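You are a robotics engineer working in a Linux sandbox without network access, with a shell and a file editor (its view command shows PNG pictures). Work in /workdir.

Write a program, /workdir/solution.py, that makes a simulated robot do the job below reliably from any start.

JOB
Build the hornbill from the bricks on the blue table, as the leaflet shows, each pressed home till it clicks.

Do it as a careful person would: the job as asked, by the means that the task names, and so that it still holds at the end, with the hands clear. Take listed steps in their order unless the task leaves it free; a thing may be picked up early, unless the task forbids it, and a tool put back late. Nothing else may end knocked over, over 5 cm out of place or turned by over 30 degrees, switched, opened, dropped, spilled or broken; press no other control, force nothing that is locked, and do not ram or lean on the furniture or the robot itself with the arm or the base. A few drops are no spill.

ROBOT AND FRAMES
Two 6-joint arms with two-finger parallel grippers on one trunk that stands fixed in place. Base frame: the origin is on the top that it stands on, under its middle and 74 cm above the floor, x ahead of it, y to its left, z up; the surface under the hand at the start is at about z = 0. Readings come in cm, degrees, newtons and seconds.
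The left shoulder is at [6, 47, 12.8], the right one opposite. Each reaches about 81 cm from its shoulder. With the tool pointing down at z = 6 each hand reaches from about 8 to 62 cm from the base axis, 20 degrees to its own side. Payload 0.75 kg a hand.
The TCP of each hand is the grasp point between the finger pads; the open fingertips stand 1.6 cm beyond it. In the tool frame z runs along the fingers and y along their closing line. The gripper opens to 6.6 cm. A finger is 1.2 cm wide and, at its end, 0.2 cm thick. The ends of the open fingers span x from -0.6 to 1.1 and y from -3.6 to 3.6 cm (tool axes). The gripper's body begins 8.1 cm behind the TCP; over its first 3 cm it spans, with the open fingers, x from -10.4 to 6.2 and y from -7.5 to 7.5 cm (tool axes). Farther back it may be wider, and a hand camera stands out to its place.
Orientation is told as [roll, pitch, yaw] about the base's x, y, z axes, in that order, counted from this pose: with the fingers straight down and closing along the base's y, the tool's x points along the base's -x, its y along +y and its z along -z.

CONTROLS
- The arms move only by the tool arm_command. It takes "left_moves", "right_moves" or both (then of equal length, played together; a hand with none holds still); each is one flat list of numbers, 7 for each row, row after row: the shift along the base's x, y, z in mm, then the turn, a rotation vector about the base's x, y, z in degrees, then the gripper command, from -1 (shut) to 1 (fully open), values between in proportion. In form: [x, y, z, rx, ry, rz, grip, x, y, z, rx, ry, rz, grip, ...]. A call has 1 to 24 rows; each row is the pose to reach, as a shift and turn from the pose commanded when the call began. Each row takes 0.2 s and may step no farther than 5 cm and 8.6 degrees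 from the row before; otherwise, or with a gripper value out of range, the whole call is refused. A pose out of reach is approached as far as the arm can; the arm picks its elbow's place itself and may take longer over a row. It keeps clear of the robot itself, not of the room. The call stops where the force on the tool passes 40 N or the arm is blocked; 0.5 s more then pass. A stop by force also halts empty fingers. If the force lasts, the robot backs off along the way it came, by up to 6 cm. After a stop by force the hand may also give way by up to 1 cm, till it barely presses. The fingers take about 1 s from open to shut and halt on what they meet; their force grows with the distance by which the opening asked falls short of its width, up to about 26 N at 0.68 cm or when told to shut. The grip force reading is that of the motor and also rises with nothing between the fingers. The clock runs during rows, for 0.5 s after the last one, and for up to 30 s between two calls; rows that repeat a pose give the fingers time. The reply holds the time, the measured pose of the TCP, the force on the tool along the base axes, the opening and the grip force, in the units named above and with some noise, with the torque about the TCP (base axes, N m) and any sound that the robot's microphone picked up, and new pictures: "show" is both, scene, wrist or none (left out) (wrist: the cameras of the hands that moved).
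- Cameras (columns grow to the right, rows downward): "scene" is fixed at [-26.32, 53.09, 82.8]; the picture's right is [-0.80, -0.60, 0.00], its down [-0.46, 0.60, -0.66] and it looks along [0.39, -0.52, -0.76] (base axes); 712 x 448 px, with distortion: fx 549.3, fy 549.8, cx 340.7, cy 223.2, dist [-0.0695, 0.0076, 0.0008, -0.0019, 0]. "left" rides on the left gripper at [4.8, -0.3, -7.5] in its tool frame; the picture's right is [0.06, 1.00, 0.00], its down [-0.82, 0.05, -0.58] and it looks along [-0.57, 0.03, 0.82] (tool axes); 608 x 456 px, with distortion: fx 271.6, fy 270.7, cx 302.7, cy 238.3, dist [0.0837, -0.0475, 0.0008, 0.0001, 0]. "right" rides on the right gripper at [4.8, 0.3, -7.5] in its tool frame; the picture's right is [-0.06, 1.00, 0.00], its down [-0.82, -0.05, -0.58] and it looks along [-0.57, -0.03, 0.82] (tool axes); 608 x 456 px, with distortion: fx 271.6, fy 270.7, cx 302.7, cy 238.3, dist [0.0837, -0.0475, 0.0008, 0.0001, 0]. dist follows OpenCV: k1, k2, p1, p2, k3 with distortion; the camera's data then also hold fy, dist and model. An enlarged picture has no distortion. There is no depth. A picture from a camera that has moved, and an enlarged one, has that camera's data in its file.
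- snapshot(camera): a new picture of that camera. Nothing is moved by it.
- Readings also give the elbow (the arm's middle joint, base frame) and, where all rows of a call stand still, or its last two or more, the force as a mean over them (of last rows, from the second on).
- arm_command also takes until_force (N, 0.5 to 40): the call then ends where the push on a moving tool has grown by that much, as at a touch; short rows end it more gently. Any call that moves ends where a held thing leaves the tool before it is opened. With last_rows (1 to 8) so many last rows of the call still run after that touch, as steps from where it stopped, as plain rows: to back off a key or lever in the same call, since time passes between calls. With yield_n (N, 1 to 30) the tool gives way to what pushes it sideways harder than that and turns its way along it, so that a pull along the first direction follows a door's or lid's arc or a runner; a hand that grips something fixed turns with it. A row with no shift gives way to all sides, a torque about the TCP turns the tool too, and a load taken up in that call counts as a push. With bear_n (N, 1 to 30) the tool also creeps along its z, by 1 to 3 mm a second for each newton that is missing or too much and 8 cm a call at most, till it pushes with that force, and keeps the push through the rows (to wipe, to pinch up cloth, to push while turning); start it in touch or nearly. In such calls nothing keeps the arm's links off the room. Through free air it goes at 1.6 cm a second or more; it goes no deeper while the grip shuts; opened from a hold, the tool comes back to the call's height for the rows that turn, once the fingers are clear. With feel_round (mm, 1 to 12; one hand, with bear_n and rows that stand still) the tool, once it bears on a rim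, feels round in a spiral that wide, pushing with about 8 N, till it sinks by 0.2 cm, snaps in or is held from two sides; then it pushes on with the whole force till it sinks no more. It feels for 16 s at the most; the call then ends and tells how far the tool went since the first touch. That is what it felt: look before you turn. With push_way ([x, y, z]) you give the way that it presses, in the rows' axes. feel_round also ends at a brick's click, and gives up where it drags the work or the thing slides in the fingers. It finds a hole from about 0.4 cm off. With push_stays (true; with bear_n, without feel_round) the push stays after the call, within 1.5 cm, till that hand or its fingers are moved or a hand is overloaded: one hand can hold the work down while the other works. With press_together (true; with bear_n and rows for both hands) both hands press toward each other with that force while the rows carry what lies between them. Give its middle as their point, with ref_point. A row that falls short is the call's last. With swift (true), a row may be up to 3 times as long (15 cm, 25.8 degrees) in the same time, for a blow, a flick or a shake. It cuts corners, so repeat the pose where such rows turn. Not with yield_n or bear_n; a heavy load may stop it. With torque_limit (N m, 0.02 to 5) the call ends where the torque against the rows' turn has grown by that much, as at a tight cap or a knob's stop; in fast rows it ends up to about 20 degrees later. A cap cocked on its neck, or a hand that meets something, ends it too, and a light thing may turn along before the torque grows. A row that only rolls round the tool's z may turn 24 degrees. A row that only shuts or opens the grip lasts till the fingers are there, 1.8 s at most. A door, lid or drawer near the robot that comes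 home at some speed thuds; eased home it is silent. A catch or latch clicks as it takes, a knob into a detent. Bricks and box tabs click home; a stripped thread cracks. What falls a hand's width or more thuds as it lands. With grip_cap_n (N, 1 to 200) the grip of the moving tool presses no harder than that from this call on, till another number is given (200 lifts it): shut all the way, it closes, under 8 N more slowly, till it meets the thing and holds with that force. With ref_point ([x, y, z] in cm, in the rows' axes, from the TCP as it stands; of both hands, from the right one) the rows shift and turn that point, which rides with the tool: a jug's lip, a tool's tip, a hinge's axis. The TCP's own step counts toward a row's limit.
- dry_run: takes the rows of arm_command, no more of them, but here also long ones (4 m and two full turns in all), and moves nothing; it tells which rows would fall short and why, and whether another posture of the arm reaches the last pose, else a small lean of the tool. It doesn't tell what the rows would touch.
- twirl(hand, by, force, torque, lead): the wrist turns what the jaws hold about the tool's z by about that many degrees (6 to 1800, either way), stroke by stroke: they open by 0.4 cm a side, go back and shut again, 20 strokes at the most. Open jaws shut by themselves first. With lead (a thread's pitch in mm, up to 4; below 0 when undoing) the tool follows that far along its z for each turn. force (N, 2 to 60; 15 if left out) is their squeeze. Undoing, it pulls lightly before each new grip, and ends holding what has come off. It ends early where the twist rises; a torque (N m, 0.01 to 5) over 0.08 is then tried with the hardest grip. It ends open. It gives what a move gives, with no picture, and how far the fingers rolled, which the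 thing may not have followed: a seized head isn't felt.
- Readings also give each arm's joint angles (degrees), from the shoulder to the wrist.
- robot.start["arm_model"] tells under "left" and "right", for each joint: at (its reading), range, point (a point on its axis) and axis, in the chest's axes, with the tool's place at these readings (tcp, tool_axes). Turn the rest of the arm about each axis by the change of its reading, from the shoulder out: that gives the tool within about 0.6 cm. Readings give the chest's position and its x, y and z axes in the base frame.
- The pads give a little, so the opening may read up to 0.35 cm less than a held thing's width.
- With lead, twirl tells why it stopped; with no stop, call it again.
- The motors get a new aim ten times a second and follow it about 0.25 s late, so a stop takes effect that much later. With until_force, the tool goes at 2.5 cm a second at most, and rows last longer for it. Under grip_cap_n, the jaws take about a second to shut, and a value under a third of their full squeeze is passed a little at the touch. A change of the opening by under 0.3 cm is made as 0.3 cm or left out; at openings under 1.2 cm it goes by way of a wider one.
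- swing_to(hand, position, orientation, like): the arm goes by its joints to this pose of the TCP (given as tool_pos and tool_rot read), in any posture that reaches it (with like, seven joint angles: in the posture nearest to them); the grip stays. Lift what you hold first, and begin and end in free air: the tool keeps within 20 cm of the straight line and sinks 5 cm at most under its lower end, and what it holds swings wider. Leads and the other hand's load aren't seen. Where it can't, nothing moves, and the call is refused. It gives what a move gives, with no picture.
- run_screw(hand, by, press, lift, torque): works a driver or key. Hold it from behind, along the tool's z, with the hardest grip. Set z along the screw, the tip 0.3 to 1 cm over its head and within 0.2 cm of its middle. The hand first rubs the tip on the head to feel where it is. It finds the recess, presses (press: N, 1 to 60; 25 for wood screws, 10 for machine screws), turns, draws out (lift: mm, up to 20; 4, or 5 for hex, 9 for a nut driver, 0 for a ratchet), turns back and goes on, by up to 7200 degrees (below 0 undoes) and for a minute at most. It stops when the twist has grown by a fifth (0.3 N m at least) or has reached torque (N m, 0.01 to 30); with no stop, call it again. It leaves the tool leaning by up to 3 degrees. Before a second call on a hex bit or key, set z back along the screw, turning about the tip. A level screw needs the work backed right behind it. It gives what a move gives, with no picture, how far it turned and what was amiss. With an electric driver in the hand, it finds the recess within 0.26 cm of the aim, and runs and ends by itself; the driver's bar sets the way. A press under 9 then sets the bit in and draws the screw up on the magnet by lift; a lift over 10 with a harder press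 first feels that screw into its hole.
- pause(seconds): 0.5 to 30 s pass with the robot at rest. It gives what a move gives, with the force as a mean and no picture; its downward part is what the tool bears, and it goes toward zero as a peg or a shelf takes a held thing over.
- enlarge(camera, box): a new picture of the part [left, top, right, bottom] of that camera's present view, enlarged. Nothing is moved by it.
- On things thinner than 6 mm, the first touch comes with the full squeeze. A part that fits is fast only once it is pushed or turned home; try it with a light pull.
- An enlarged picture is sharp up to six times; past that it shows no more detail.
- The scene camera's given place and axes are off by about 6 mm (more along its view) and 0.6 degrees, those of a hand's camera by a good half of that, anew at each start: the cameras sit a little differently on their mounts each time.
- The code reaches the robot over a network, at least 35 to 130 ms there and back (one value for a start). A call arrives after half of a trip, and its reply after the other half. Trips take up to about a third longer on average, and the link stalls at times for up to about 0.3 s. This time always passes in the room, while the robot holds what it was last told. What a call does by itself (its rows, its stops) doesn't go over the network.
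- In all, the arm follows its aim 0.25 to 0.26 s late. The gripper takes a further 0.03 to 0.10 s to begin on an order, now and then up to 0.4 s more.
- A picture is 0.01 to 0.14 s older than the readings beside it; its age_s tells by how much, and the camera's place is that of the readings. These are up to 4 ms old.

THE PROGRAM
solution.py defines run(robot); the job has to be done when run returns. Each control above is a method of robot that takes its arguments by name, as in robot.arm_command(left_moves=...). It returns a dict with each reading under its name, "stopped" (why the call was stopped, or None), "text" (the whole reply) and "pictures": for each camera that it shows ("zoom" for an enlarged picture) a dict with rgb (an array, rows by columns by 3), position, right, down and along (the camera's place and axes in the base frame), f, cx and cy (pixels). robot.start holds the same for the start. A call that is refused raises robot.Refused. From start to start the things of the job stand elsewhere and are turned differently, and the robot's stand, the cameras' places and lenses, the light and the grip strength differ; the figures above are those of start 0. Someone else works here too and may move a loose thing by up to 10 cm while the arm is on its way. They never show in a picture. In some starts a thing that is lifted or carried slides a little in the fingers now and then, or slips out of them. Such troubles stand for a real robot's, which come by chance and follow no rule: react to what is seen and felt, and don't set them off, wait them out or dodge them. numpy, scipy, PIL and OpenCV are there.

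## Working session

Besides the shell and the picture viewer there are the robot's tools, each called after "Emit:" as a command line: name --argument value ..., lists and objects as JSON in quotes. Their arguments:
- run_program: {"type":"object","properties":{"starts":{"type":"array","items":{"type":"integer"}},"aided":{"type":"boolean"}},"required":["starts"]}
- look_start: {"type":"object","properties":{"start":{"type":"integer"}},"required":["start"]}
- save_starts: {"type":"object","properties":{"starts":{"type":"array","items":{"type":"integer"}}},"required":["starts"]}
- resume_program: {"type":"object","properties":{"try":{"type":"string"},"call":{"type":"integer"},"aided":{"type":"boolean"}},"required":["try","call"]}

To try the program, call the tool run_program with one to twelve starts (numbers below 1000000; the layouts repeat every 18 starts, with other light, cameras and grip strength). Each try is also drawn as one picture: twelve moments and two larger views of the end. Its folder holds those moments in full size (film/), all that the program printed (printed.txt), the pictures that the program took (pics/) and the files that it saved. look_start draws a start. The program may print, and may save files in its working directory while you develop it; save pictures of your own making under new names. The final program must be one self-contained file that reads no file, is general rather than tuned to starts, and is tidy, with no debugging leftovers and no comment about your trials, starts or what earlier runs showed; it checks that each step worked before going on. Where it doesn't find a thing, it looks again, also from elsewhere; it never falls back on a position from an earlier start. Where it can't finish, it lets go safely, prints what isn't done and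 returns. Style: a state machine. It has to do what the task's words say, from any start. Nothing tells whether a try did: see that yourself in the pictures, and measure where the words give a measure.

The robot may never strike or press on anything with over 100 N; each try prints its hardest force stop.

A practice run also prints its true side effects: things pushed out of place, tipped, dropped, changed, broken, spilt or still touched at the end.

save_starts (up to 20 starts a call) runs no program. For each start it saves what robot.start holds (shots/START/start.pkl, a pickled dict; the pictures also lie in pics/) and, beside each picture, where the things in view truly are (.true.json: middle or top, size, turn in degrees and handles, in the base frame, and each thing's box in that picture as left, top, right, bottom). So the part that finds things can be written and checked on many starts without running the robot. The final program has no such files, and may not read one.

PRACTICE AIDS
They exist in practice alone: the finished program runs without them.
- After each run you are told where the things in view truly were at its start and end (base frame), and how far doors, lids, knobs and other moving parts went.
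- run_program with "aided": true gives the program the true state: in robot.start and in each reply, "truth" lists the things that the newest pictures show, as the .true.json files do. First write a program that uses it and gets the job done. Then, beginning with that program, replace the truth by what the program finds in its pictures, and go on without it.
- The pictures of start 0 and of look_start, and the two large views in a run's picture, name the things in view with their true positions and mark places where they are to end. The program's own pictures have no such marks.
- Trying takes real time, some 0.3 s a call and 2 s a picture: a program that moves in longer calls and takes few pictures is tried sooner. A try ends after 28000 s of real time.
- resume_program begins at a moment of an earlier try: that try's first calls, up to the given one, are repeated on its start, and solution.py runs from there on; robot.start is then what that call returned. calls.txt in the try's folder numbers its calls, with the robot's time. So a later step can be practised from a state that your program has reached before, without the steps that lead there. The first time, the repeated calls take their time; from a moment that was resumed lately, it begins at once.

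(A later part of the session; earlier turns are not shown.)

```bash
cd /workdir && cat src/a_geom.py src/c_arm.py
```

```text
import copy
from functools import cache

import cv2
import numpy as np
from scipy.spatial.transform import Rotation

# ----------------------------------------------------------------------------
# Poses (4 x 4 matrices, centimetres, degrees)
# ----------------------------------------------------------------------------

UP = np.array([0.0, 0.0, 1.0])
FINGERS_DOWN = np.diag([-1.0, 1.0, -1.0])


def pose(rot=None, pos=(0, 0, 0)):
    out = np.eye(4)
    if rot is not None:
        out[:3, :3] = rot
    out[:3, 3] = pos
    return out


def turn(vector):
    return Rotation.from_rotvec(np.asarray(vector, float), degrees=True).as_matrix()


def turn_vector(rot):
    return Rotation.from_matrix(rot[:3, :3]).as_rotvec(degrees=True)


def flat_pose(x, y, yaw, z=0.0):
    return pose(turn([0, 0, yaw]), (x, y, z))


def inverse(a):
    return pose(a[:3, :3].T, -a[:3, :3].T @ a[:3, 3])


def carry(a, points):
    return np.asarray(points, float) @ a[:3, :3].T + a[:3, 3]


def yaw_of(a):
    return float(np.degrees(np.arctan2(a[1, 0], a[0, 0])))


def wrap(angle):
    return (angle + 180.0) % 360.0 - 180.0


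def norm(vector):
    return float(np.linalg.norm(vector))


def unit(vector):
    vector = np.asarray(vector, float)
    return vector / np.maximum(np.linalg.norm(vector, axis=-1, keepdims=True), 1e-9)


def angle_between(a, b):
    return float(np.degrees(np.arccos(np.clip(unit(a) @ unit(b), -1, 1))))


def turn_onto(a, b):
    """The least rotation that takes direction a to direction b."""
    return turn(unit(np.cross(a, b)) * angle_between(a, b))


# ----------------------------------------------------------------------------
# The bricks
# ----------------------------------------------------------------------------

PITCH, BRICK_H, PLATE_H, LIP_H = 1.6, 1.92, 0.64, 0.66
STUD_R, HOLE_R, STUD_H, PLAY = 0.462, 0.296, 0.42, 0.02
WALL, TUBE_R, BORE_R = 0.28, 0.64, 0.46


class Solid:
    """A convex side profile (x, z) drawn out along y, with hollow studs on top and tubes below."""

    def __init__(self, profile, half_width, studs=(), tubes=(), step=0.16):
        profile = np.array(profile, float)
        self.studs = np.array(studs, float).reshape(-1, 2)
        self.top = profile[:, 1].max()
        self.half = np.array([np.abs(profile[:, 0]).max(), half_width])
        self.corners = np.array([(x, y, z) for x, z in profile for y in (-half_width, half_width)])
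        normals, offsets, lines = [(0, 1, 0), (0, -1, 0)], [half_width] * 2, []
        for (x0, z0), (x1, z1) in zip(profile, np.roll(profile, -1, axis=0)):
            normals.append(unit([z1 - z0, 0, x0 - x1]))
            offsets.append(normals[-1] @ (x0, 0, z0))
            lines.append(((x0, -half_width, z0), (x0, half_width, z0)))
            lines += [((x0, y, z0), (x1, y, z1)) for y in (-half_width, half_width)]
        self.normals, self.offsets = np.array(normals, float), np.array(offsets)
        if len(tubes):
            inner = np.array([(1, 1, 0), (1, -1, 0), (-1, -1, 0), (-1, 1, 0)]) * np.r_[self.half - WALL, 0]
            lines += zip(inner, np.roll(inner, 1, axis=0))
        points, tangents = [], []
        for a, b in np.array(lines):
            count = max(1, round(norm(b - a) / step))
            points.append(a + np.outer((np.arange(count) + 0.5) / count, b - a))
            tangents.append(np.tile(unit(b - a), (count, 1)))
        rims = [(x, y, self.top + z, radius) for x, y in self.studs
                for radius, z in ((STUD_R, STUD_H), (HOLE_R, STUD_H), (STUD_R, 0.0))]
        for x, y, z, radius in rims + [(x, 0, 0, radius) for x in tubes for radius in (TUBE_R, BORE_R)]:
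            a = np.linspace(0, 2 * np.pi, round(2 * np.pi * radius / step), endpoint=False)
            points.append(np.c_[x + radius * np.cos(a), y + radius * np.sin(a), 0 * a + z])
            tangents.append(np.c_[-np.sin(a), np.cos(a), 0 * a])
        self.points, self.tangents = np.concatenate(points), np.concatenate(tangents)
        self.hull = np.concatenate([self.corners] + [rim[::2] for rim in points[len(lines):][:len(rims):3]])

    def distance(self, points):
        """How far points (in this solid's frame) lie outside it and its studs, at the least."""
        studs = STUD_H * (self.normals[:, 2] > 0.99) * (len(self.studs) > 0)
        return (points @ self.normals.T - self.offsets - studs).max(-1)

    def hides(self, points, eye, grow=-0.012):
        """Which points (in this solid's frame) it hides from the eye."""
        rays = eye - points
        room = self.offsets + grow - points @ self.normals.T
        rate = rays @ self.normals.T
        rate[np.abs(rate) < 1e-9] = 1e-9
        t = room / rate
        hidden = np.where(rate < 0, t, 0).max(1).clip(0) < np.where(rate > 0, t, 1).min(1).clip(None, 1)
        if len(self.studs):
            rise = np.where(np.abs(rays[:, 2]) < 1e-9, 1e-9, rays[:, 2])
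            ends = (np.array([[self.top], [self.top + STUD_H + grow]]) - points[:, 2]) / rise
            t0, t1 = ends.min(0).clip(0), ends.max(0).clip(None, 1)
            pick = np.flatnonzero((t0 < t1) & ~hidden)
            flat = rays[pick, None, :2]
            away = self.studs[None] - points[pick, None, :2]
            t = (away * flat).sum(2) / np.maximum((flat ** 2).sum(2), 1e-9)
            t = np.clip(t, t0[pick, None], t1[pick, None])
            hidden[pick] = (((away - t[..., None] * flat) ** 2).sum(2) < (STUD_R + grow) ** 2).any(1)
        return hidden


def brick_solid(long, wide=2, height=BRICK_H, sloped=False, underside=False):
    """Its origin is the middle of its foot; a slope falls toward +x from one row of studs."""
    x, y = long * PITCH / 2 - PLAY, wide * PITCH / 2 - PLAY
    top = [(x, LIP_H), (PITCH - x, height)] if sloped else [(x, height)]
    studs = [((i - (long - 1) / 2) * PITCH, (j - (wide - 1) / 2) * PITCH)
             for i in range(1 if sloped else long) for j in range(wide)]
    tubes = [(i - long / 2) * PITCH for i in range(1, long) if underside]
    return Solid([(-x, 0), (x, 0), *top, (-x, height)], y, studs, tubes)


# ----------------------------------------------------------------------------
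# The arms. All poses are those of the grip: the point between the fingertips.
# ----------------------------------------------------------------------------

TIPS = pose(pos=(0.3, 0, 1.6))                               # the grip in the tool's frame
FULL_GAP = 6.6
JOINTS = [0, 1, 3, 4, 5, 6]
DEAD_BAND = np.array([0.4, 0.7, 0.5, 0.4, 0.5, 0.85])        # degrees that a joint trails its command
GIVE = np.array([0, 0.23, 0.24, 0, 0, 0])                    # degrees that it yields per N m
UPPER_AND_FOREARM, WRIST_TO_TIPS, WRIST_LIMIT = 60.2, 21.6, 168.0


class Halted(Exception):
    """A move ended early: the arm met something, or the brick left the fingers."""


def nudged(a, step):
    """The pose shifted and turned by a step of six numbers in the base's axes."""
    return pose(turn(step[3:]) @ a[:3, :3], a[:3, 3] + step[:3])


def step_between(a, b):
    return np.r_[b[:3, 3] - a[:3, 3], turn_vector(b[:3, :3] @ a[:3, :3].T)]


def raised(a, height):
    return pose(pos=(0, 0, height)) @ a


class Arm:
    """One arm with its gripper. It commands each joint ahead by that joint's dead band."""

    def __init__(self, robot, side):
        self.robot, self.side = robot, side
        model = robot.start["arm_model"][side]
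        chest = pose(Rotation.from_matrix(np.transpose(robot.start["chest axes"])).as_matrix(),
                     robot.start["chest position"])
        self.zero = np.array(model["at"])[JOINTS]
        self.pivots = carry(chest, model["point"])[JOINTS]
        self.axes = unit(np.array(model["axis"])[JOINTS]) @ chest[:3, :3].T
        axes = Rotation.from_matrix(np.transpose(model["tool_axes"])).as_matrix()
        self.home = chest @ pose(axes, model["tcp"]) @ TIPS
        self.shoulder = self.pivots[1]
        self.lean_error, self.rise_error, self.levelled = np.zeros(3), 0.0, False
        self.clicks = 0                    # heard during its moves, less the pops of bricks that came loose again
        self.read(robot.start)
        self.aim = self.pose               # where the command brings the grip if nothing is in the way
        self.lead = np.zeros(6)            # how far the command is ahead of the aim, joint by joint
        self.opening = FULL_GAP

    def read(self, reply):
        side = self.side
        rot = Rotation.from_euler("xyz", reply[side + "_tool_rot"], degrees=True).as_matrix()
        self.pose = self.corrected(pose(rot @ FINGERS_DOWN, reply[side + "_tool_pos"]) @ TIPS)
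        self.joints = np.array(reply[side + "_joint angles"])[JOINTS]
        self.gap = reply[side + "_finger_gap"]
        self.force = np.array(reply[side + "_wrist_force"])
        sounds = str(reply.get("heard"))
        self.clicks += sounds.count("click") - sounds.count("pop")

    def bearing(self, grip):
        return np.degrees(np.arctan2(*(grip[:2, 3] - self.shoulder[:2])[::-1]))

    def corrected(self, grip, way=1):
        """A pose as the motors read it, put right by what the camera has shown (way -1: back)."""
        return nudged(grip, way * np.r_[0, 0, self.rise_error, turn([0, 0, self.bearing(grip)]) @ self.lean_error])

    def level_by(self, place):
        """Correct the readings so that a thing seen at this place stands level on the table, if it may."""
        tilt = turn_onto(place[:3, 2], UP)
        height = (self.pose[:3, 3] + tilt @ (place[:3, 3] - self.pose[:3, 3]))[2]
        if self.levelled and (norm(turn_vector(tilt)) > 4 or abs(height) > 0.8):
            return
        self.levelled = True
        self.lean_error = self.lean_error + turn([0, 0, -self.bearing(self.pose)]) @ turn_vector(tilt)
        self.rise_error -= height
        step = np.r_[0, 0, -height, turn_vector(tilt)]
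        self.pose, self.aim = nudged(self.pose, step), nudged(self.aim, step)

    def forward(self, joints):
        """The grip's pose at these joint angles, and its step for a degree of each joint."""
        chain, pivots, axes = np.eye(4), [], []
        for axis, pivot, rot in zip(self.axes, self.pivots, turn(self.axes * (joints - self.zero)[:, None])):
            pivots.append(carry(chain, pivot))
            axes.append(chain[:3, :3] @ axis)
            chain = chain @ pose(rot, pivot - rot @ pivot)
        grip = chain @ self.home
        return grip, np.r_[np.radians(np.cross(axes, grip[:3, 3] - pivots)).T, np.transpose(axes)]

    def solve(self, goal, joints):
        for _ in range(4):
            grip, rates = self.forward(joints)
            change = np.linalg.solve(rates.T @ rates + 1e-5 * np.eye(6), rates.T @ step_between(grip, goal))
            joints = joints + np.clip(change, -15, 15)
        return joints, rates

    def stance(self, grip):
        """A pose as bearing and distance from the shoulder, height, wrist angle and two tilts."""
        bearing, tilt = self.bearing(grip), turn_onto(-UP, grip[:3, 2])
        wrist = wrap(yaw_of(tilt.T @ grip[:3, :3] @ FINGERS_DOWN) - bearing)
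        return np.r_[bearing, norm(grip[:2, 3] - self.shoulder[:2]), grip[2, 3], wrist, turn_vector(tilt)[:2]]

    def pose_of(self, stance):
        bearing, distance, height, wrist, *tilt = stance
        x, y = self.shoulder[:2] + distance * turn([0, 0, bearing])[:2, 0]
        return pose(turn([*tilt, 0]) @ turn([0, 0, bearing + wrist]) @ FINGERS_DOWN, (x, y, height))

    def spare_reach(self, grips):
        """By how much the arm could reach beyond the farthest of these poses."""
        wrists = grips[:, :3, 3] - WRIST_TO_TIPS * grips[:, :3, 2]
        return UPPER_AND_FOREARM - np.linalg.norm(wrists - self.shoulder, axis=1).max()

    def can_take(self, grips):
        """Whether the robot's own check lets the arm go to these poses, one after the other."""
        start, rows = self.corrected(self.aim, -1) @ inverse(TIPS), []
        yaw = self.stance(self.aim)[[0, 3]].sum()
        for grip in grips:
            step = step_between(start, self.corrected(grip, -1) @ inverse(TIPS))
            wanted = self.stance(grip)[[0, 3]].sum() - yaw
            ways = [step[3:] + laps * 360 * unit(step[3:]) for laps in (0, -1)]
            rows += [*10 * step[:3], *min(ways, key=lambda way: norm(way - wanted * UP)), 1.0]
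        try:
            return "short" not in self.robot.dry_run(**{self.side + "_moves": rows})["text"]
        except self.robot.Refused:
            return False

    def path(self, stances, stride=3.0, twist=6.5):
        """Poses along these stances, a row apart."""
        poses = []
        for a, b in zip(stances, stances[1:]):
            change = b - a
            length = norm([np.radians(change[0]) * max(a[1], b[1]), *change[1:3]])
            angle = abs(change[0] + change[3]) + norm(change[4:])
            count = int(np.ceil(max(length / stride, angle / twist, 1e-3)))
            poses += [self.pose_of(a + change * k / count) for k in range(1, count + 1)]
        return poses

    def believe(self, share=1.0, drift=np.zeros(6)):
        """Take this share of the last miss, less a drift after it, as lasting: the next move makes up for it."""
        self.aim = nudged(self.aim, (step_between(self.aim, self.pose) - drift) * share)

    def follow(self, poses, opening=None, pushes=None):
        """Go through these poses, a row each, pushing down by so many newtons."""
        self.opening = self.opening if opening is None else opening
        start = self.corrected(self.aim, -1)
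        joints, rates = self.solve(start, self.joints)
        rows = [(nudged(start, rates @ self.lead), self.aim)]
        for aim, push in zip(poses, pushes or [None] * len(poses)):
            goal, before = self.corrected(aim, -1), joints
            joints, rates = self.solve(goal, joints)
            if push is None:
                self.lead = np.clip(self.lead + 8 * (joints - before), -DEAD_BAND, DEAD_BAND)
            else:
                self.lead = -GIVE * np.degrees(rates[2]) * push / 100
            last = rows[-1][0]
            step = step_between(last, nudged(goal, rates @ self.lead))
            count = int(max(norm(step[:3]) / 4.6, norm(step[3:]) / 8.3)) + 1
            rows += [(nudged(last, step * k / count), aim) for k in range(1, count + 1)]
        while len(rows) > 1:
            tools = [command @ inverse(TIPS) for command, _ in rows[:22]]
            moves = [[*step_between(tools[0], tool) * [10, 10, 10, 1, 1, 1], 2 * self.opening / FULL_GAP - 1]
                     for tool in tools[1:]]
            reply = self.robot.arm_command(**{self.side + "_moves": np.ravel(moves).tolist()})
            self.read(reply)
            rows = rows[len(moves):]
            self.aim = rows[0][1]
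            miss = step_between(self.aim, self.pose)
            if reply["stopped"] or norm(miss[:3]) > 3.0 or norm(miss[3:]) > 10:
                self.aim, self.lead = self.pose, np.zeros(6)
                raise Halted(reply["stopped"] or "the arm fell short")

    def go(self, goal, via=(), stride=3.0, opening=None):
        self.believe()
        self.follow(self.path([self.stance(self.pose), *via, self.stance(goal)], stride), opening)

    def rise(self, height, stride=3.0):
        self.go(raised(self.pose, height), stride=stride)

    def set_fingers(self, opening):
        self.follow([self.aim] * 2, opening)

    def push(self, goal, before, force):
        """Change the downward push toward the goal; slowly, since a jerk makes bricks pop loose."""
        pushes = np.linspace(before, force, int(abs(force - before) / 2) + 2)[1:]
        self.follow([goal] * len(pushes), pushes=list(pushes))

    def ease(self):
        """Stop pushing: command the grip to where it is."""
        self.follow([self.pose] * 2, pushes=[0, 0])

    def stroke(self, goal, away=np.zeros(3), depth=0.0):
        """Back off, come down onto the goal with every joint on the move, and go on down by depth.

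        Joints that all arrive from a known side stop much more exactly than after a small correction.
        """
        rates = self.solve(self.corrected(goal, -1), self.joints)[1]
        down = np.linalg.solve(rates, np.r_[-1.2 * UP, 0, 0, 0])
        change = down + np.linalg.solve(rates, np.r_[-away, 0, 0, 0])
        way = np.sign(np.where(np.abs(change) > 0.15, change, down))
        way[0] = np.sign(change[0]) if abs(change[0]) > 0.15 else 1
        way[3] = np.sign(rates[:3, 0] @ rates[:3, 3]) * way[0]
        way[5] = 1
        back = -rates @ (way * np.maximum(np.abs(change), (0.4, 0.35, 0.35, 0.4, 0.35, 0.8)))
        start = nudged(goal, back)
        poses = [raised(self.aim, 0.6)] if self.aim[2, 3] < goal[2, 3] + 0.6 else []
        poses += self.path([self.stance((poses or [self.aim])[0]), self.stance(start)], 1.2) + [start]
        poses += [nudged(goal, back * share) for share in (0.78, 0.58, 0.4, 0.25, 0.13, 0.05, 0)]
        poses += [raised(goal, -depth * share) for share in (0.33, 0.67, 1) if depth]
        self.follow(poses)
```

```bash
cd /workdir && cat src/d_find.py
```

```text
# ----------------------------------------------------------------------------
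# Finding things on the table
# ----------------------------------------------------------------------------

class Kind:
    """A sort of part as it lies on the table: its name, colour and shape, and the turns that leave it the same."""

    def __init__(self, name, colour, long, wide=2, height=BRICK_H, sloped=False, grip=0.0):
        self.name, self.colour, self.long, self.sloped = name, colour, long, sloped
        self.grip = grip                   # where along it the fingers hold it
        self.solid = brick_solid(long, wide, height, sloped)
        self.period = 360 if sloped else 90 if long == wide else 180
        self.upright, self.rest = self, np.eye(4)      # for a tipped brick: what it is, and how it lies
        self.parts = [(self.solid, self.rest)]
        self.hull = self.solid.hull
        self.middle = np.array([0, 0, height / 2])
        self.radius = norm(self.solid.half)
        self.steps = []                    # for the base plate: what is built onto it

    def twins(self):
        return [flat_pose(0, 0, yaw) for yaw in range(0, 360, self.period)]

    @cache
    def tipped(self):
        """The kinds that this brick becomes when it lies on a side, on an end or on its top."""
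        fall = np.arctan2(BRICK_H + STUD_H - LIP_H, self.solid.half[0] - self.solid.studs[0, 0] - STUD_R)
        tips = [(0, -90, 0), (0, 180 - np.degrees(fall) * self.sloped, 0)]
        tips += {90: [], 180: [(90, 0, 0)], 360: [(90, 0, 0), (-90, 0, 0)]}[self.period]
        kinds, solid = [], brick_solid(self.long, sloped=self.sloped, underside=True)
        for tip in tips:
            kind, hull = copy.copy(self), self.hull @ turn(tip).T
            kind.middle = np.ptp(hull, axis=0) / 2 * UP
            kind.rest = pose(turn(tip), kind.middle - (hull.min(0) + hull.max(0)) / 2)
            kind.parts, kind.hull = [(solid, kind.rest)], carry(kind.rest, self.hull)
            kind.period = self.period if tip[1] == 180 else 360
            kinds.append(kind)
        return kinds


BROWN_2X4 = Kind("brown 2x4 brick", "brown", 4)
WHITE_2X3 = Kind("white 2x3 brick", "white", 3)
WHITE_SLOPE = Kind("white 2x2 slope", "white", 2, sloped=True, grip=-0.15)
BLACK_2X2 = Kind("black 2x2 brick", "black", 2)
BLACK_SLOPE = Kind("black 2x2 slope", "black", 2, sloped=True, grip=-0.15)
YELLOW_SLOPE = Kind("yellow 2x3 slope", "yellow", 3, sloped=True, grip=-1.15)
RED_SLOPE = Kind("red 2x2 slope", "red", 2, sloped=True, grip=-0.15)
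BRICKS = [BROWN_2X4, WHITE_2X3, WHITE_SLOPE, BLACK_2X2, BLACK_SLOPE, YELLOW_SLOPE, RED_SLOPE]


class Step:
    """A step of the leaflet: a brick on the plate's middle rows, from a column (0 at the tail) on.

    The hand's camera sees most of the seat from the seat's -x side. beside: that end of the brick
    comes to lie against another one.
    """

    def __init__(self, kind, column, layer, yaw=0, beside=False):
        self.kind, self.beside = kind, beside
        self.seat = flat_pose((column + kind.long / 2 - 4) * PITCH, 0, yaw, PLATE_H + layer * BRICK_H)
        self.hull = carry(self.seat, kind.hull)


STEPS = [Step(BROWN_2X4, 2, 0), Step(WHITE_SLOPE, 0, 0, 180, beside=True),
         Step(WHITE_2X3, 3, 1), Step(BLACK_SLOPE, 1, 1, 180, beside=True),
         Step(BLACK_2X2, 4, 2), Step(BLACK_SLOPE, 2, 2, 180, beside=True),
         Step(BLACK_2X2, 3, 3, 180), Step(YELLOW_SLOPE, 5, 3, beside=True),
         Step(RED_SLOPE, 4, 4, 180)]


def model_after(count):
    """The base plate with so many steps built on it."""
    kind = Kind("green base plate", "green", 8, 4, PLATE_H)
    kind.steps = STEPS[:count]
    kind.parts += [(step.kind.solid, step.seat) for step in kind.steps]
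    kind.period = 180 if count < 2 else 360
    return kind


MODELS = [model_after(count) for count in range(len(STEPS) + 1)]
LEAFLET = Solid([(-9.65, 0), (9.65, 0), (3.9, 26.5)], 21.0, step=0.5)     # it leans back toward +x


def on_table(view, pixels, height=0.0):
    """Where the rays through these pixels come down to that height."""
    rays = view.rays(pixels) @ view.pose[:3, :3].T
    reach = (height - view.pose[2, 3]) / np.minimum(rays[..., 2:], -1e-3)
    return view.pose[:3, 3] + rays * reach


def project(view, points):
    return view.pixels(carry(inverse(view.pose), points))


def within_work_area(points):
    return (points[..., 0] > -12) & (points[..., 0] < 62) & (np.abs(points[..., 1]) < 56)


def colour_masks(view):
    """The picture sorted by colour, judged against the table: the bluest bright surface."""
    logs = np.log(cv2.GaussianBlur(view.rgb.astype(np.float32), (0, 0), 0.9) + 8)
    red, green, blue = np.moveaxis(logs, 2, 0)
    tones = np.dstack([logs.mean(2), red - blue, green - (red + blue) / 2])
    grid = np.stack(np.meshgrid(np.arange(0, view.width, 4), np.arange(0, view.height, 4)), -1)
    likely = within_work_area(on_table(view, grid)) & view.valid[::4, ::4]
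    samples = tones[::4, ::4][likely if likely.sum() > 200 else view.valid[::4, ::4]]
    samples = samples[samples[:, 0] > np.percentile(samples[:, 0], 90) - 0.55]
    samples = samples[samples[:, 1] < np.percentile(samples[:, 1], 25) + 0.05]
    light, warm, green = np.moveaxis(tones - np.median(samples, 0), 2, 0)
    plain = (light > -0.55) & (np.abs(green) < 0.07)
    masks = {
        "table": plain & (np.abs(warm) < 0.085),
        "white": plain & (warm >= 0.085) & (warm < 0.36),
        "black": (light <= -0.55) & (warm < 0.28) & (np.abs(green) < 0.12),
        "brown": (light < -0.35) & (warm >= 0.28) & (warm < 0.95) & (green > -0.2) & (green < 0.04),
        "red": (warm > 0.55) & (green <= -0.2),
        "yellow": (warm > 0.6) & (green > 0.07),
        "green": (warm < 0.4) & (green > 0.13),
    }
    return {name: mask & view.valid for name, mask in masks.items()}


class Blob:
    """A patch of one colour that has the size of a part and lies on the table."""

    def __init__(self, colour, mask, point, whole):
        self.colour, self.mask, self.point, self.whole = colour, mask, point, whole


def disc(radius):
    return cv2.getStructuringElement(cv2.MORPH_ELLIPSE, (2 * max(1, int(radius)) + 1,) * 2)


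def outlines_of(mask):
    return list(cv2.findContours(mask, cv2.RETR_EXTERNAL, cv2.CHAIN_APPROX_NONE)[0])


def bulges(mask, scale):
    """What sticks out of a large patch, as a dark brick does whose shadow joins it to the robot."""
    core = cv2.distanceTransform(mask, cv2.DIST_L2, 5) > 3.2 * scale
    beyond = cv2.distanceTransform((~core).view(np.uint8), cv2.DIST_L2, 5) > 3.5 * scale
    return outlines_of(cv2.morphologyEx(mask & beyond, cv2.MORPH_OPEN, disc(0.7 * scale))) if core.any() else []


def find_blobs(view, colours):
    masks, blobs = colour_masks(view), []
    scale = view.f[0] / norm(on_table(view, np.array([view.width, view.height]) / 2) - view.pose[:3, 3])
    for colour in colours:
        mask = cv2.medianBlur(masks[colour].astype(np.uint8), 3)
        mask = cv2.morphologyEx(cv2.morphologyEx(mask, cv2.MORPH_CLOSE, disc(0.12 * scale)), cv2.MORPH_OPEN, disc(0.12 * scale))
        outlines = outlines_of(mask)
        if colour == "green":              # the bricks on the plate cut its green in two
            gap = np.ones((int(5 * scale) + 1,) * 2, np.uint8)
            outlines = outlines_of(cv2.morphologyEx(mask, cv2.MORPH_CLOSE, gap, borderValue=0) | mask)
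        if colour == "black":
            large = [outline for outline in outlines if max(cv2.boundingRect(outline)[2:]) > 10 * scale]
            outlines += bulges(cv2.drawContours(np.zeros_like(mask), large, -1, 1, -1) & mask, scale)
        for outline in outlines:
            left, top, width, height = cv2.boundingRect(outline)
            point = on_table(view, (left + width / 2, top + height / 2), 1.0)
            per_cm = view.f[0] / norm(point - view.pose[:3, 3])
            area, length = cv2.contourArea(outline) / per_cm ** 2, max(width, height) / per_cm
            least, most, longest = (10, 170, 21) if colour == "green" else (2.5, 55, 12)
            if not (least < area < most and length < longest and within_work_area(point)):
                continue
            shape = cv2.drawContours(np.zeros_like(mask), [outline], -1, 1, -1)
            away = cv2.distanceTransform(1 - shape, cv2.DIST_L2, 3) / per_cm
            ring = (away > 0.5) & (away < 1.3) & view.valid & ~masks["black"]
            if ring.any() and masks["table"][ring].mean() > 0.45:
                whole = view.inside(np.array([(left, top), (left + width, top + height)]), 2).all()
                blobs.append(Blob(colour, (shape & mask if colour == "green" else shape) > 0, point, whole))
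    return blobs


def outline_mask(view, hulls, place):
    """The pixels that these convex hulls cover when their body lies at place in the camera's frame."""
    mask = np.zeros((view.height, view.width), np.uint8)
    for hull in hulls:
        corners = np.rint(view.pixels(carry(place, hull))).clip(-5e3, 5e3).astype(np.int32)
        cv2.fillConvexPoly(mask, cv2.convexHull(corners), 1)
    return mask > 0


def colour_shape(view, kind, place):
    return outline_mask(view, [kind.hull], place) & ~outline_mask(view, [step.hull for step in kind.steps], place) & view.valid


def overlap(a, b):
    return np.count_nonzero(a & b) / max(np.count_nonzero(a | b), 1)


def middle_of(mask):
    moments = cv2.moments(mask.view(np.uint8), True)
    return np.array([moments["m10"], moments["m01"]]) / max(moments["m00"], 1)


def guesses_for(view, blob, kind):
    """The yaws, as poses in the camera's frame, at which this kind covers the blob best."""
    to_camera, ring = inverse(view.pose), []
    middle, spot = on_table(view, middle_of(blob.mask), 1.0), blob.point
    for yaw in range(0, kind.period, 10):
        for _ in range(2):
            shape = colour_shape(view, kind, to_camera @ flat_pose(*spot[:2], yaw))
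            spot = spot + middle - on_table(view, middle_of(shape), 1.0) if shape.any() else blob.point
        place = to_camera @ flat_pose(*spot[:2], yaw)
        ring.append((overlap(blob.mask, colour_shape(view, kind, place)), kind, place))
    return [guess for k, guess in enumerate(ring) if guess[0] >= max(ring[k - 1][0], ring[(k + 1) % len(ring)][0])]


def track(view, parts, place, width, slack=(0.6, 0.6, 0.6, 2, 2, 4), screens=()):
    """The support and pose (in the camera's frame) of a body that lies within width (cm) of place."""
    slid = slide_search(view, parts, place, width * view.f[0] / place[2, 3], screens, count=3)
    results = []
    for start, reach in [(place, (5, 3, 2, 2))] + [(start, (12, 8, 6, 4, 2.5, 2)) for _, start in [(0, place)] + slid]:
        found, support = fit_edges(view, parts, start, slack, reach, screens)
        results.append((support.mean() - 0.04 * norm(found[:3, 3] - place[:3, 3]), support.mean(), found))
    return max(results, key=lambda result: result[0])[1:]


def share_in_view(view, kind, place):
    outline = cv2.convexHull(view.pixels(carry(place, kind.hull)).astype(np.float32))
    return np.count_nonzero(outline_mask(view, [kind.hull], place) & view.valid) / max(cv2.contourArea(outline), 1)


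def share_explained(view, blob, kind, place):
    """How many of the edges inside a blob are this kind's own."""
    slopes, inner = view.slopes(), cv2.erode(blob.mask.view(np.uint8), disc(4)) > 0
    edges = inner & (slopes[..., 0] + slopes[..., 2] > 30)
    u, v = np.rint(view.pixels(carry(place, visible_edges(view, kind.parts, place)[0]))).astype(int).T
    own = np.zeros(inner.shape, np.uint8)
    own[v, u] = 1
    own = cv2.dilate(own, disc(2 + 0.1 * view.f[0] / place[2, 3])) > 0
    return 1 - np.count_nonzero(edges & ~own) / (np.count_nonzero(edges) + 0.1 * np.count_nonzero(inner) + 1)


def identify(view, blob, kinds, hunches=()):
    """How well a blob is explained, by which kind, and at what pose in the camera's frame.

    hunches lists (kind, pose) to be tried besides what the blob's outline suggests.
    """
    def judged(kind, place, support):
        fit = overlap(blob.mask, colour_shape(view, kind, place)) * share_explained(view, blob, kind, place)
        return support * fit ** 0.5 * min(1.0, share_in_view(view, kind, place) / 0.4), kind, place

    guesses = sorted((guess for kind in kinds for guess in guesses_for(view, blob, kind)), key=lambda g: -g[0])
    results = []
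    for _, kind, place in guesses[:5 + 2 * len(kinds)]:
        reach = np.geomspace(max(3.0, 0.35 * view.f[0] / place[2, 3]), 2.0, 6)
        place, support = fit_edges(view, kind.parts, place, (1.5, 1.5, 1.5, 3, 3, 10), reach)
        results.append(judged(kind, place, support.mean()))
    results.sort(key=lambda result: -result[0])
    if results[0][0] < 0.78:
        for kind, place in [*hunches, *(result[1:] for result in results[:3])]:
            tilt = turn_onto(place[:3, 2], view.pose[2, :3])
            level = place @ pose(pos=kind.middle) @ pose(place[:3, :3].T @ tilt @ place[:3, :3]) @ pose(pos=-kind.middle)
            for start, slack in ((place, 3), (level, 1)):
                support, found = track(view, kind.parts, start, 0.4 * kind.radius, (1.5, 1.5, 1.5, slack, slack, 6))
                results.append(judged(kind, found, support))
    return max(results, key=lambda result: result[0])


def find_leaflet(view):
    """The leaflet's pose: a printed white face that rises from a straight edge on the table."""
    masks = colour_masks(view)
    table, paper = masks["table"].astype(np.float32), masks["white"].astype(np.float32)
    ink = cv2.dilate(masks["green"].astype(np.uint8), np.ones((5, 5))).astype(np.float32)
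    foot, top = LEAFLET.corners[0] * (1, 0, 1), LEAFLET.corners[-1] * (1, 0, 1)

    def face(across, up):
        return np.array([foot + (top - foot) * u + (0, a, 0) for a in across for u in up])

    row = np.linspace(-19.5, 19.5, 14)
    tests = [(paper - table, face(row, (0.03, 0.09)), 1.0),
             (paper - table, face((-20.2, 20.2), np.linspace(0.05, 0.95, 10)), 1.0),
             (table - paper, face(row, (0,)) - (1.0, 0, 0), 1.0),
             (table - paper, face((-22, 22), np.linspace(0.0, 0.3, 5)), 0.5),
             (ink, face(row[1:-1], np.linspace(0.08, 0.8, 9)), 4.0)]
    best = np.array([20.0, 0.0, 0.0])
    for spans, strides, blur in (((60, 45, 180), (3, 3, 12), 4.0), ((5, 5, 12), (1, 1, 3), 1.5),
                                 ((1.2, 1.2, 3), (0.4, 0.4, 1), 0.8)):
        lines = [middle + np.arange(-span, span + 0.01, stride) for middle, span, stride in zip(best, spans, strides)]
        spots = np.array([(x, y, 0) for x in lines[0] for y in lines[1]])
        scores = np.zeros((len(lines[2]), len(spots)))
        for image, points, weight in tests:
            image = cv2.GaussianBlur(image, (0, 0), blur)
            for k, yaw in enumerate(lines[2]):
                pixels = project(view, spots[:, None] + points @ turn([0, 0, yaw]).T)
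                scores[k] += weight * (view.lookup(image, pixels) * view.inside(pixels)).mean(1)
        facing = np.array([(spots - view.pose[:3, 3]) @ turn([0, 0, yaw])[:, 0] > 0 for yaw in lines[2]])
        k, n = np.unravel_index(np.argmax(np.where(facing, scores, -9)), scores.shape)
        best = np.array([*spots[n, :2], lines[2][k]])
    place = fit_edges(view, [(LEAFLET, np.eye(4))], inverse(view.pose) @ flat_pose(*best),
                      (1.5, 2.5, 0.01, 0.01, 0.01, 3), (6, 4, 3, 2))[0]
    return scores[k, n], view.pose @ place


class FingerEdges:
    """The edges of the two fingers in the grip's frame, in the form of a solid that hides nothing."""

    LINES = np.array([[(0.53, 0, 0), (-0.53, 0, 0)], [(-0.53, 0, 0), (-2.49, 0.57, -5.42)],
                      [(0.53, 0.02, 0), (1.15, 2.64, -4.42)]])
    OUTLINE = np.array([(-0.53, -0.08, 0), (0.61, -0.08, 0), (1.06, 1.9, -3.2), (1.0, 14, -3.3),
                        (-4, 14, -7.5), (-3.3, 0.62, -7.5)])

    def __init__(self, gap):
        points, tangents = [], []
        for side in (-1, 1):
            for (a, b), count in zip((self.LINES + (0, gap / 2, 0)) * (1, side, 1), (14, 30, 30)):
                points.append(a + np.outer(np.linspace(0.08, 0.9, count), b - a))
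                tangents.append(np.tile(unit(b - a), (count, 1)))
        self.points, self.tangents = np.concatenate(points), np.concatenate(tangents)

    def hides(self, points, eye, grow):
        return np.zeros(len(points), bool)


class Camera:
    """The scene camera, or the camera on an arm's hand."""

    FINGERS_BOX, WORK_BOX = (152, 100, 456, 328), (152, 20, 456, 248)

    def __init__(self, robot, name, arm=None):
        self.robot, self.name, self.arm = robot, name, arm
        self.first = View(robot.start["pictures"][name])
        self.bend = robot.start["pictures"][name].get("dist", [0.0])[0]
        self.mount = inverse(self.first.pose) @ arm.pose if arm else None     # the grip in its frame

    def pose(self):
        return self.arm.pose @ inverse(self.mount) if self.arm else self.first.pose

    def picture(self, box=None):
        if box is None:
            view = View(self.robot.snapshot(camera=self.name)["pictures"][self.name])
        else:
            view = View(self.robot.enlarge(camera=self.name, box=[int(edge) for edge in box])["pictures"]["zoom"])
        view.pose = self.pose()
        return view

    def look(self, box=None):
        """A new picture, with the fingers masked."""
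        view = self.picture(box)
        if self.arm:
            fingers = np.zeros(view.valid.shape, np.uint8)
            for side in (-1, 1):
                outline = (FingerEdges.OUTLINE + (0, self.arm.gap / 2, 0)) * (1, side, 1)
                cv2.fillPoly(fingers, [np.rint(view.pixels(carry(self.mount, outline))).astype(np.int32)], 1)
            view.valid &= fingers == 0
        return view

    def box_round(self, point, radius):
        """The part of the picture that shows this point with so many centimetres round it."""
        seen, size = carry(inverse(self.pose()), point), np.array([self.first.width, self.first.height])
        flat = seen[:2] / max(seen[2], 1.0)
        middle = flat * (1 + self.bend * min(flat @ flat, 1.0)) * self.first.f + self.first.c
        half = size / 2 * np.clip(2 * radius * self.first.f[1] / max(seen[2], 1.0) / size[1], 1 / 6.5, 0.99)
        middle = np.clip(middle, half, size - half)
        return (*(middle - half), *(middle + half))

    def calibrate(self):
        """Find the fingertips in the picture, which tells how the camera sits on the hand."""
        view, parts, results = self.picture(self.FINGERS_BOX), [(FingerEdges(self.arm.gap), np.eye(4))], []
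        for depth in (0, -0.5, 0.5, -1, 1):
            for _, start in slide_search(view, parts, self.mount @ pose(pos=(0, 0, depth)), 50, count=2):
                results.append(fit_edges(view, parts, start, (0.5, 0.5, 0.7, 0.2, 0.2, 0.2), (12, 8, 5, 3, 2)))
        mount, support = max(results, key=lambda result: result[1].mean())
        note("cal", self.name, support.mean(), (inverse(self.mount) @ mount)[:3, 3])  # dev
        if support.mean() > 0.75:
            self.mount = mount
        return support.mean() > 0.75
```

```bash
cd /workdir && cat src/b_fit.py; cat build.sh; cat dev/ed.py; cat dev/head.py; cat dev/replay.py
```

```text
# ----------------------------------------------------------------------------
# Pictures, and fitting the edges of known solids to them
# ----------------------------------------------------------------------------

class View:
    """A picture freed of distortion, with the camera's pose as the robot reads it."""

    def __init__(self, picture):
        self.rgb = np.ascontiguousarray(picture["rgb"], np.uint8)
        self.height, self.width = self.rgb.shape[:2]
        self.f = np.array([picture["f"], picture.get("fy", picture["f"])], float)
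        self.c = np.array([picture["cx"], picture["cy"]], float)
        self.valid = np.ones(self.rgb.shape[:2], bool)
        if np.any(picture.get("dist", 0)):
            lens = np.array([[self.f[0], 0, self.c[0]], [0, self.f[1], self.c[1]], [0, 0, 1]])
            u, v = cv2.initUndistortRectifyMap(lens, np.array(picture["dist"], float), None, lens,
                                               (self.width, self.height), cv2.CV_32FC1)
            self.rgb = cv2.remap(self.rgb, u, v, cv2.INTER_CUBIC, borderMode=cv2.BORDER_REPLICATE)
            self.valid = (u >= 0) & (v >= 0) & (u <= self.width - 1) & (v <= self.height - 1)
        axes = np.array([picture["right"], picture["down"], picture["along"]], float).T
        self.pose = pose(Rotation.from_matrix(axes).as_matrix(), picture["position"])
        self._slopes = None

    def pixels(self, points):
        """Points in the camera's frame to pixels."""
        return points[..., :2] / np.maximum(points[..., 2:], 1e-3) * self.f + self.c

    def rays(self, pixels):
        flat = (np.asarray(pixels, float) - self.c) / self.f
        return np.concatenate([flat, np.ones_like(flat[..., :1])], -1)

    def inside(self, pixels, margin=0):
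        return ((pixels >= margin) & (pixels <= np.array([self.width, self.height]) - 1 - margin)).all(-1)

    def lookup(self, image, pixels):
        u = np.clip(np.rint(pixels[..., 0]), 0, self.width - 1).astype(int)
        v = np.clip(np.rint(pixels[..., 1]), 0, self.height - 1).astype(int)
        return image[v, u]

    def slopes(self):
        """The colour gradient as three planes (xx, xy, yy), in units of the picture's grain."""
        if self._slopes is None:
            tone = np.sqrt(cv2.GaussianBlur(self.rgb.astype(np.float32), (0, 0), 0.8) + 12)
            grey = tone.mean(2, keepdims=True)
            tone = np.concatenate([grey, 0.6 * (tone - grey)], 2)
            gx, gy = cv2.Scharr(tone, -1, 1, 0), cv2.Scharr(tone, -1, 0, 1)
            planes = np.dstack([(gx * gx).sum(2), (gx * gy).sum(2), (gy * gy).sum(2)])
            self._slopes = planes / max(np.percentile(planes[::3, ::3, 0] + planes[::3, ::3, 2], 45), 0.05)
        return self._slopes

    def edge_strength(self, pixels, normals):
        """How strong an edge with these normals is at these pixels (rows share a normal)."""
        s = cv2.remap(self.slopes(), pixels.astype(np.float32), None, cv2.INTER_LINEAR)
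        nx, ny = normals[:, :1], normals[:, 1:]
        across = s[..., 0] * nx * nx + 2 * s[..., 1] * nx * ny + s[..., 2] * ny * ny
        whole = s[..., 0] + s[..., 2] + 1e-6
        return np.sqrt(across.clip(0)) * (across / whole).clip(0, 1) ** 3


def visible_edges(view, parts, place, screens=()):
    """Edge points and tangents (in the body's frame) that show when it lies at place.

    parts and screens list (solid, pose): parts in the body's frame, screens in the camera's.
    """
    points = np.concatenate([carry(at, solid.points) for solid, at in parts])
    tangents = np.concatenate([solid.tangents @ at[:3, :3].T for solid, at in parts])
    seen = carry(place, points)
    pixels = view.pixels(seen)
    end_on = np.abs((unit(seen) * (tangents @ place[:3, :3].T)).sum(1)) > 0.95
    keep = (seen[:, 2] > 1) & ~end_on & view.inside(pixels, 3) & view.lookup(view.valid, pixels)
    blockers = [(solid, place @ at, -0.012) for solid, at in parts] + [(s, at, 0.06) for s, at in screens]
    for solid, at, grow in blockers:
        back = inverse(at)
        keep[keep] = ~solid.hides(carry(back, seen[keep]), back[:3, 3], grow)
    return points[keep], tangents[keep]


def edge_pixels(view, place, points, tangents):
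    """Pixels, normals, and how each moves along its normal with the body's shift and turn."""
    seen = carry(place, points)
    pixels = view.pixels(seen)
    along = unit(view.pixels(seen + 0.01 * tangents @ place[:3, :3].T) - pixels)
    normals = np.c_[-along[:, 1], along[:, 0]]
    scaled = normals * view.f / seen[:, 2:]
    pull = np.c_[scaled, -(scaled * seen[:, :2]).sum(1) / seen[:, 2]] @ place[:3, :3]
    return pixels, normals, np.c_[pull, np.radians(np.cross(points, pull))]


def edge_support(view, place, points, tangents):
    """For each edge point, from 0 to 1, whether the picture has an edge right there."""
    if not len(points):
        return np.zeros(0)
    pixels, normals, _ = edge_pixels(view, place, points, tangents)
    offsets = np.array([-2.5, -0.8, 0, 0.8, 2.5])
    strength = view.edge_strength(pixels[:, None] + offsets[:, None] * normals[:, None], normals)
    here = strength[:, 1:4].max(1)
    ridge = (here / (strength[:, [0, 4]].max(1) + 1e-6)).clip(0, 1.2) / 1.2
    return here ** 2 / (here ** 2 + 2.5 ** 2) * ridge ** 2


def fit_edges(view, parts, place, slack, reach=(8, 4, 2.5), screens=()):
    """Refine a body's pose in the camera's frame.

    slack tells how far it may be from place: three shifts (cm) and three turns (degrees) in
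    its own axes. reach lists the search widths in pixels. Gives the pose and the edges' support.
    """
    anchor = place
    stiffness = np.diag(1 / np.square(np.asarray(slack, float)))
    for width in reach:
        points, tangents = visible_edges(view, parts, place, screens)
        if len(points) < 12:
            return place, np.zeros(1)
        pixels, normals, rates = edge_pixels(view, place, points, tangents)
        offsets = np.arange(-np.ceil(1.6 * width) - 1, np.ceil(1.6 * width) + 1.1, 0.5)
        strength = view.edge_strength(pixels[:, None] + offsets[:, None] * normals[:, None], normals)
        before, here, after = strength[:, :-2], strength[:, 1:-1], strength[:, 2:]
        weight = np.where((here > before) & (here >= after), here ** 2 / (here ** 2 + 3.0 ** 2), 0)
        spots = offsets[1:-1] + 0.25 * (after - before) / np.maximum(2 * here - before - after, 1e-6)
        best = np.argsort(-weight, axis=1)[:, :8]
        weight, spots = np.take_along_axis(weight, best, 1), np.take_along_axis(spots, best, 1)
        off = inverse(anchor) @ place
        off = np.r_[off[:3, 3], turn_vector(off)]
        step = np.zeros(6)
        for sigma in np.geomspace(0.6 * width, max(0.7, 0.2 * width), 10):
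            misses = spots - (rates @ step)[:, None]
            votes = weight * np.exp(-0.5 * (misses / sigma) ** 2)
            total = votes.sum(1)
            miss = (votes * misses).sum(1) / (total + 1e-9)
            trust = total / (total + 0.25) / (6 * sigma ** 2)
            normal = (rates.T * trust) @ rates + stiffness
            step += np.linalg.solve(normal, rates.T @ (trust * miss) - stiffness @ (off + step))
        place = place @ pose(turn(step[3:]), step[:3])
    return place, edge_support(view, place, points, tangents)


def slide_search(view, parts, place, width, screens=(), count=1):
    """Poses to which the body comes when its edges slide over the picture to where they fit."""
    points, tangents = visible_edges(view, parts, place, screens)
    if len(points) < 12:
        return []
    every = max(1, len(points) // 260)
    pixels, normals, _ = edge_pixels(view, place, points[::every], tangents[::every])
    stride = max(1.5, width / 20)
    line = np.arange(-width, width + 0.1, stride)
    shifts = np.stack(np.meshgrid(line, line), -1).reshape(-1, 2)
    strength = view.edge_strength(pixels[:, None] + shifts[None], normals)
    score = (strength ** 2 / (strength ** 2 + 3.0 ** 2)).mean(0).reshape(len(line), -1).astype(np.float32)
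    peaks = np.flatnonzero(score >= cv2.dilate(score, np.ones((5, 5))))
    peaks = peaks[np.argsort(-score.ravel()[peaks])[:count]]
    middle = carry(place, points.mean(0))
    moves = [view.rays(view.pixels(middle) + shifts[k]) * middle[2] - middle for k in peaks]
    return [(float(score.ravel()[k]), pose(pos=move) @ place) for k, move in zip(peaks, moves)]
#!/bin/bash
# ./build.sh [final]
cd /workdir
if [ "$1" = final ]; then cat src/*.py | grep -v '# dev$' > solution.py; else cat src/*.py dev/head.py > solution.py; fi
python -c "import ast;ast.parse(open('solution.py').read())"; wc -l solution.py
def sub(f,a,b,c=1):
    f='/workdir/src/'+f if '/' not in f else f
    s=open(f).read(); assert s.count(a)>=1,(f,a); open(f,'w').write(s.replace(a,b) if c==0 else s.replace(a,b,c))
def block(f,a,b,new):
    """replace from the text a up to (not including) the text b"""
    f='/workdir/src/'+f if '/' not in f else f
    s=open(f).read(); i=s.index(a); j=len(s) if b is None else s.index(b,i+1); open(f,'w').write(s[:i]+new+s[j:])

# ---- dev only
import pickle as _pk, traceback as _tb, time as _time
_LOG=[]; _CALLS=[]; _T0=_time.time()
def note(*a):
    def f(x):
        if isinstance(x,np.ndarray): return '['+' '.join(f'{v:.2f}' for v in x.ravel())+']'
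        if isinstance(x,(float,np.floating)): return f'{x:.2f}'
        return str(x)
    _LOG.append(f'{len(_CALLS):4d} '+' '.join(f(x) for x in a))
class _Rec:
    def __init__(s,r): s.r=r; s.start=r.start; s.Refused=r.Refused
    def __getattr__(s,n):
        def call(**k):
            rep=getattr(s.r,n)(**k); c=dict(rep); c['pictures']={p:{a:b for a,b in d.items() if a!='rgb'} for p,d in rep.get('pictures',{}).items()}
            _CALLS.append((n,k,c))
            if n=='arm_command':
                e=[l for l in rep['text'].split('\n') if not l.startswith(('left_','right_','chest','time','stops so','left joints allow','right joints allow'))]
                if e: note('   >>',e)
            return rep
        return call
_run=run
def run(robot):
    try: _run(_Rec(robot))
    except Exception: _LOG.append(_tb.format_exc()); print(_tb.format_exc()[-600:])
    finally:
        open('log.txt','w').write('\n'.join(_LOG)+'\n'); _pk.dump((robot.start,_CALLS),open('calls.pkl','wb'))
        print('real',round(_time.time()-_T0),'cpu',round(_time.process_time()),'strokes',sum('MISS' in l for l in _LOG),'halts',sum('HALT' in l for l in _LOG))
"""replay(run, upto): run that try's own solution.py on its recorded replies; returns (globals, builder, last view pictures)"""
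import glob,pickle,sys,os,cv2,numpy as np
np.set_printoptions(precision=2, suppress=True, linewidth=170)
class Stop(BaseException): pass
def rundir(r):
    a=str(r).split('/'); return glob.glob(f'/workdir/runs/{int(a[0]):03d}_start'+(a[1] if len(a)>1 else '*'))[0]
def load(r):
    d=rundir(r); start,calls=pickle.load(open(d+'/calls.pkl','rb'))
    files=[f for f in sorted(glob.glob(d+'/pics/*.png'),key=lambda f:int(os.path.basename(f).split('_')[0])) if not os.path.basename(f).startswith('000')]
    k=0; pic={}
    for n,(name,kw,rep) in enumerate(calls,1):
        for p in rep['pictures']: pic[n]=files[k]; k+=1
    return start,calls,pic
class Fake:
    class Refused(Exception): pass
    def __init__(s,r,upto):
        s.start,s.calls,s.pic=load(r); s.n=0; s.upto=upto
    def __getattr__(s,name):
        def call(**k):
            if s.n>=s.upto or s.n>=len(s.calls): raise Stop
            nm,kw,rep=s.calls[s.n]; s.n+=1
            assert nm==name,(s.n,nm,name)
            for p in rep['pictures']: rep['pictures'][p]['rgb']=cv2.imread(s.pic[s.n])[:,:,::-1].copy()
            return rep
        return call
def replay(r,upto,src=None,talk=False):
    """stops just before call upto+1 ... with the picture of call upto+1 given by picture(r,upto+1)"""
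    g={}; code=open(src or rundir(r)+'/solution.py').read().split('# ---- dev only')[0]
    exec(compile(code,'sol','exec'),g); fk=Fake(r,upto)
    g['note']=(lambda *a: print(fk.n,*[np.round(x,2) if isinstance(x,(np.ndarray,float)) else x for x in a])) if talk else (lambda *a:None)
    b=g['Builder'](fk)
    try: b.run()
    except Stop: pass
    fk.upto=10**9
    return g,b,fk
if __name__=='__main__':   # pictures of calls: replay.py run out cols width call call ...
    _,_,pic=load(sys.argv[1]); ims=[]; cols,w=int(sys.argv[3]),int(sys.argv[4])
    ns=[]
    for a in sys.argv[5:]:
        if '-' in a: lo,hi=map(int,a.split('-')); ns+=[n for n in pic if lo<=n<=hi]
        else: ns.append(int(a))
    for n in ns:
        im=cv2.imread(pic[n]); im=cv2.resize(im,(w,w*3//4),interpolation=cv2.INTER_AREA); cv2.putText(im,str(n),(4,16),0,0.55,(0,0,255),1,cv2.LINE_AA); ims.append(im)
    while len(ims)%cols: ims.append(np.zeros_like(ims[0]))
    cv2.imwrite(sys.argv[2],np.vstack([np.hstack(ims[i:i+cols]) for i in range(0,len(ims),cols)]))
```

```bash
cd /workdir && for s in 1 5 10; do echo == $s; grep -n "HALT" runs/022_start$s/log.txt | head -2; L=$(grep -n "HALT" runs/022_start$s/log.txt | head -1 | cut -d: -f1); sed -n "$((L-4)),$((L+8))p" runs/022_start$s/log.txt | cut -c1-200; done; cat dev/x/dry.py
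```

```text
== 1
300: 271 HALT there is no clear way
305: 283 HALT there is no clear way
 258   HOME 0.89 [0.02 -0.11 -0.29] [0.05 -0.31 -0.28] True
 258 state choose left 5
 262 plan black 2x2 slope right 2.18 [76.02 26.01 0.75 -65.76 0.00 0.00]   
 262 state view_model right 5
 271 HALT there is no clear way
 271 state recover right 5
 273 state choose right 5
 274 plan black 2x2 slope right 1.88 [76.02 26.01 0.75 -65.76 0.00 0.00]   
 274 state view_model right 5
 283 HALT there is no clear way
 283 state recover right 5
 285 state choose right 5
 286 plan black 2x2 slope right 1.88 [76.02 26.01 0.75 -65.76 0.00 0.00]   
== 5
354: 316 HALT there is no clear way
359: 335 HALT there is no clear way
 296   gap 3.04
 298   hold 0.91 [-0.01 0.00 0.03 -0.16 -0.06 0.29] [-0.11 0.00 0.70]
 298 state deliver right 6
 298 state fit_on right 6
 316 HALT there is no clear way
 316 state recover right 6
 317 state choose right 6
 317 state deliver right 6
 317 state fit_on right 6
 335 HALT there is no clear way
 335 state recover right 6
 336 state choose right 6
 336 state deliver right 6
== 10
74:  94 HALT there is no clear way
79: 124 HALT there is no clear way
  63   HOME 0.82 [0.21 -0.04 -0.44] [0.22 -0.25 0.14] True
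  63 state choose right 1
  67 plan white 2x2 slope left 1.42 [-62.51 50.08 0.75 -34.54 0.00 0.00]   
  67 state view_model left 1
  94 HALT there is no clear way
  94 state recover left 1
  96 state choose left 1
  97 plan white 2x2 slope left 1.12 [-62.51 50.08 0.75 -34.54 0.00 0.00]   
  97 state view_model left 1
 124 HALT there is no clear way
 124 state recover left 1
 126 state choose left 1
 127 plan white 2x2 slope left 1.12 [-62.51 50.08 0.75 -34.54 0.00 0.00]   
import sys,re; sys.path.insert(0,'/workdir/dev')
from replay import load
st,calls,pic=load(sys.argv[1])
for n in range(int(sys.argv[2]),int(sys.argv[3])+1):
    name,kw,rep=calls[n-1]
    if name=='dry_run': print(n,len(list(kw.values())[0])//7,rep['text'][:int(sys.argv[4]) if len(sys.argv)>4 else 330].replace('\n',' | '))
    else: print(n,name,[ (k,rep[k]) for k in rep if k.endswith('joint angles')])
```

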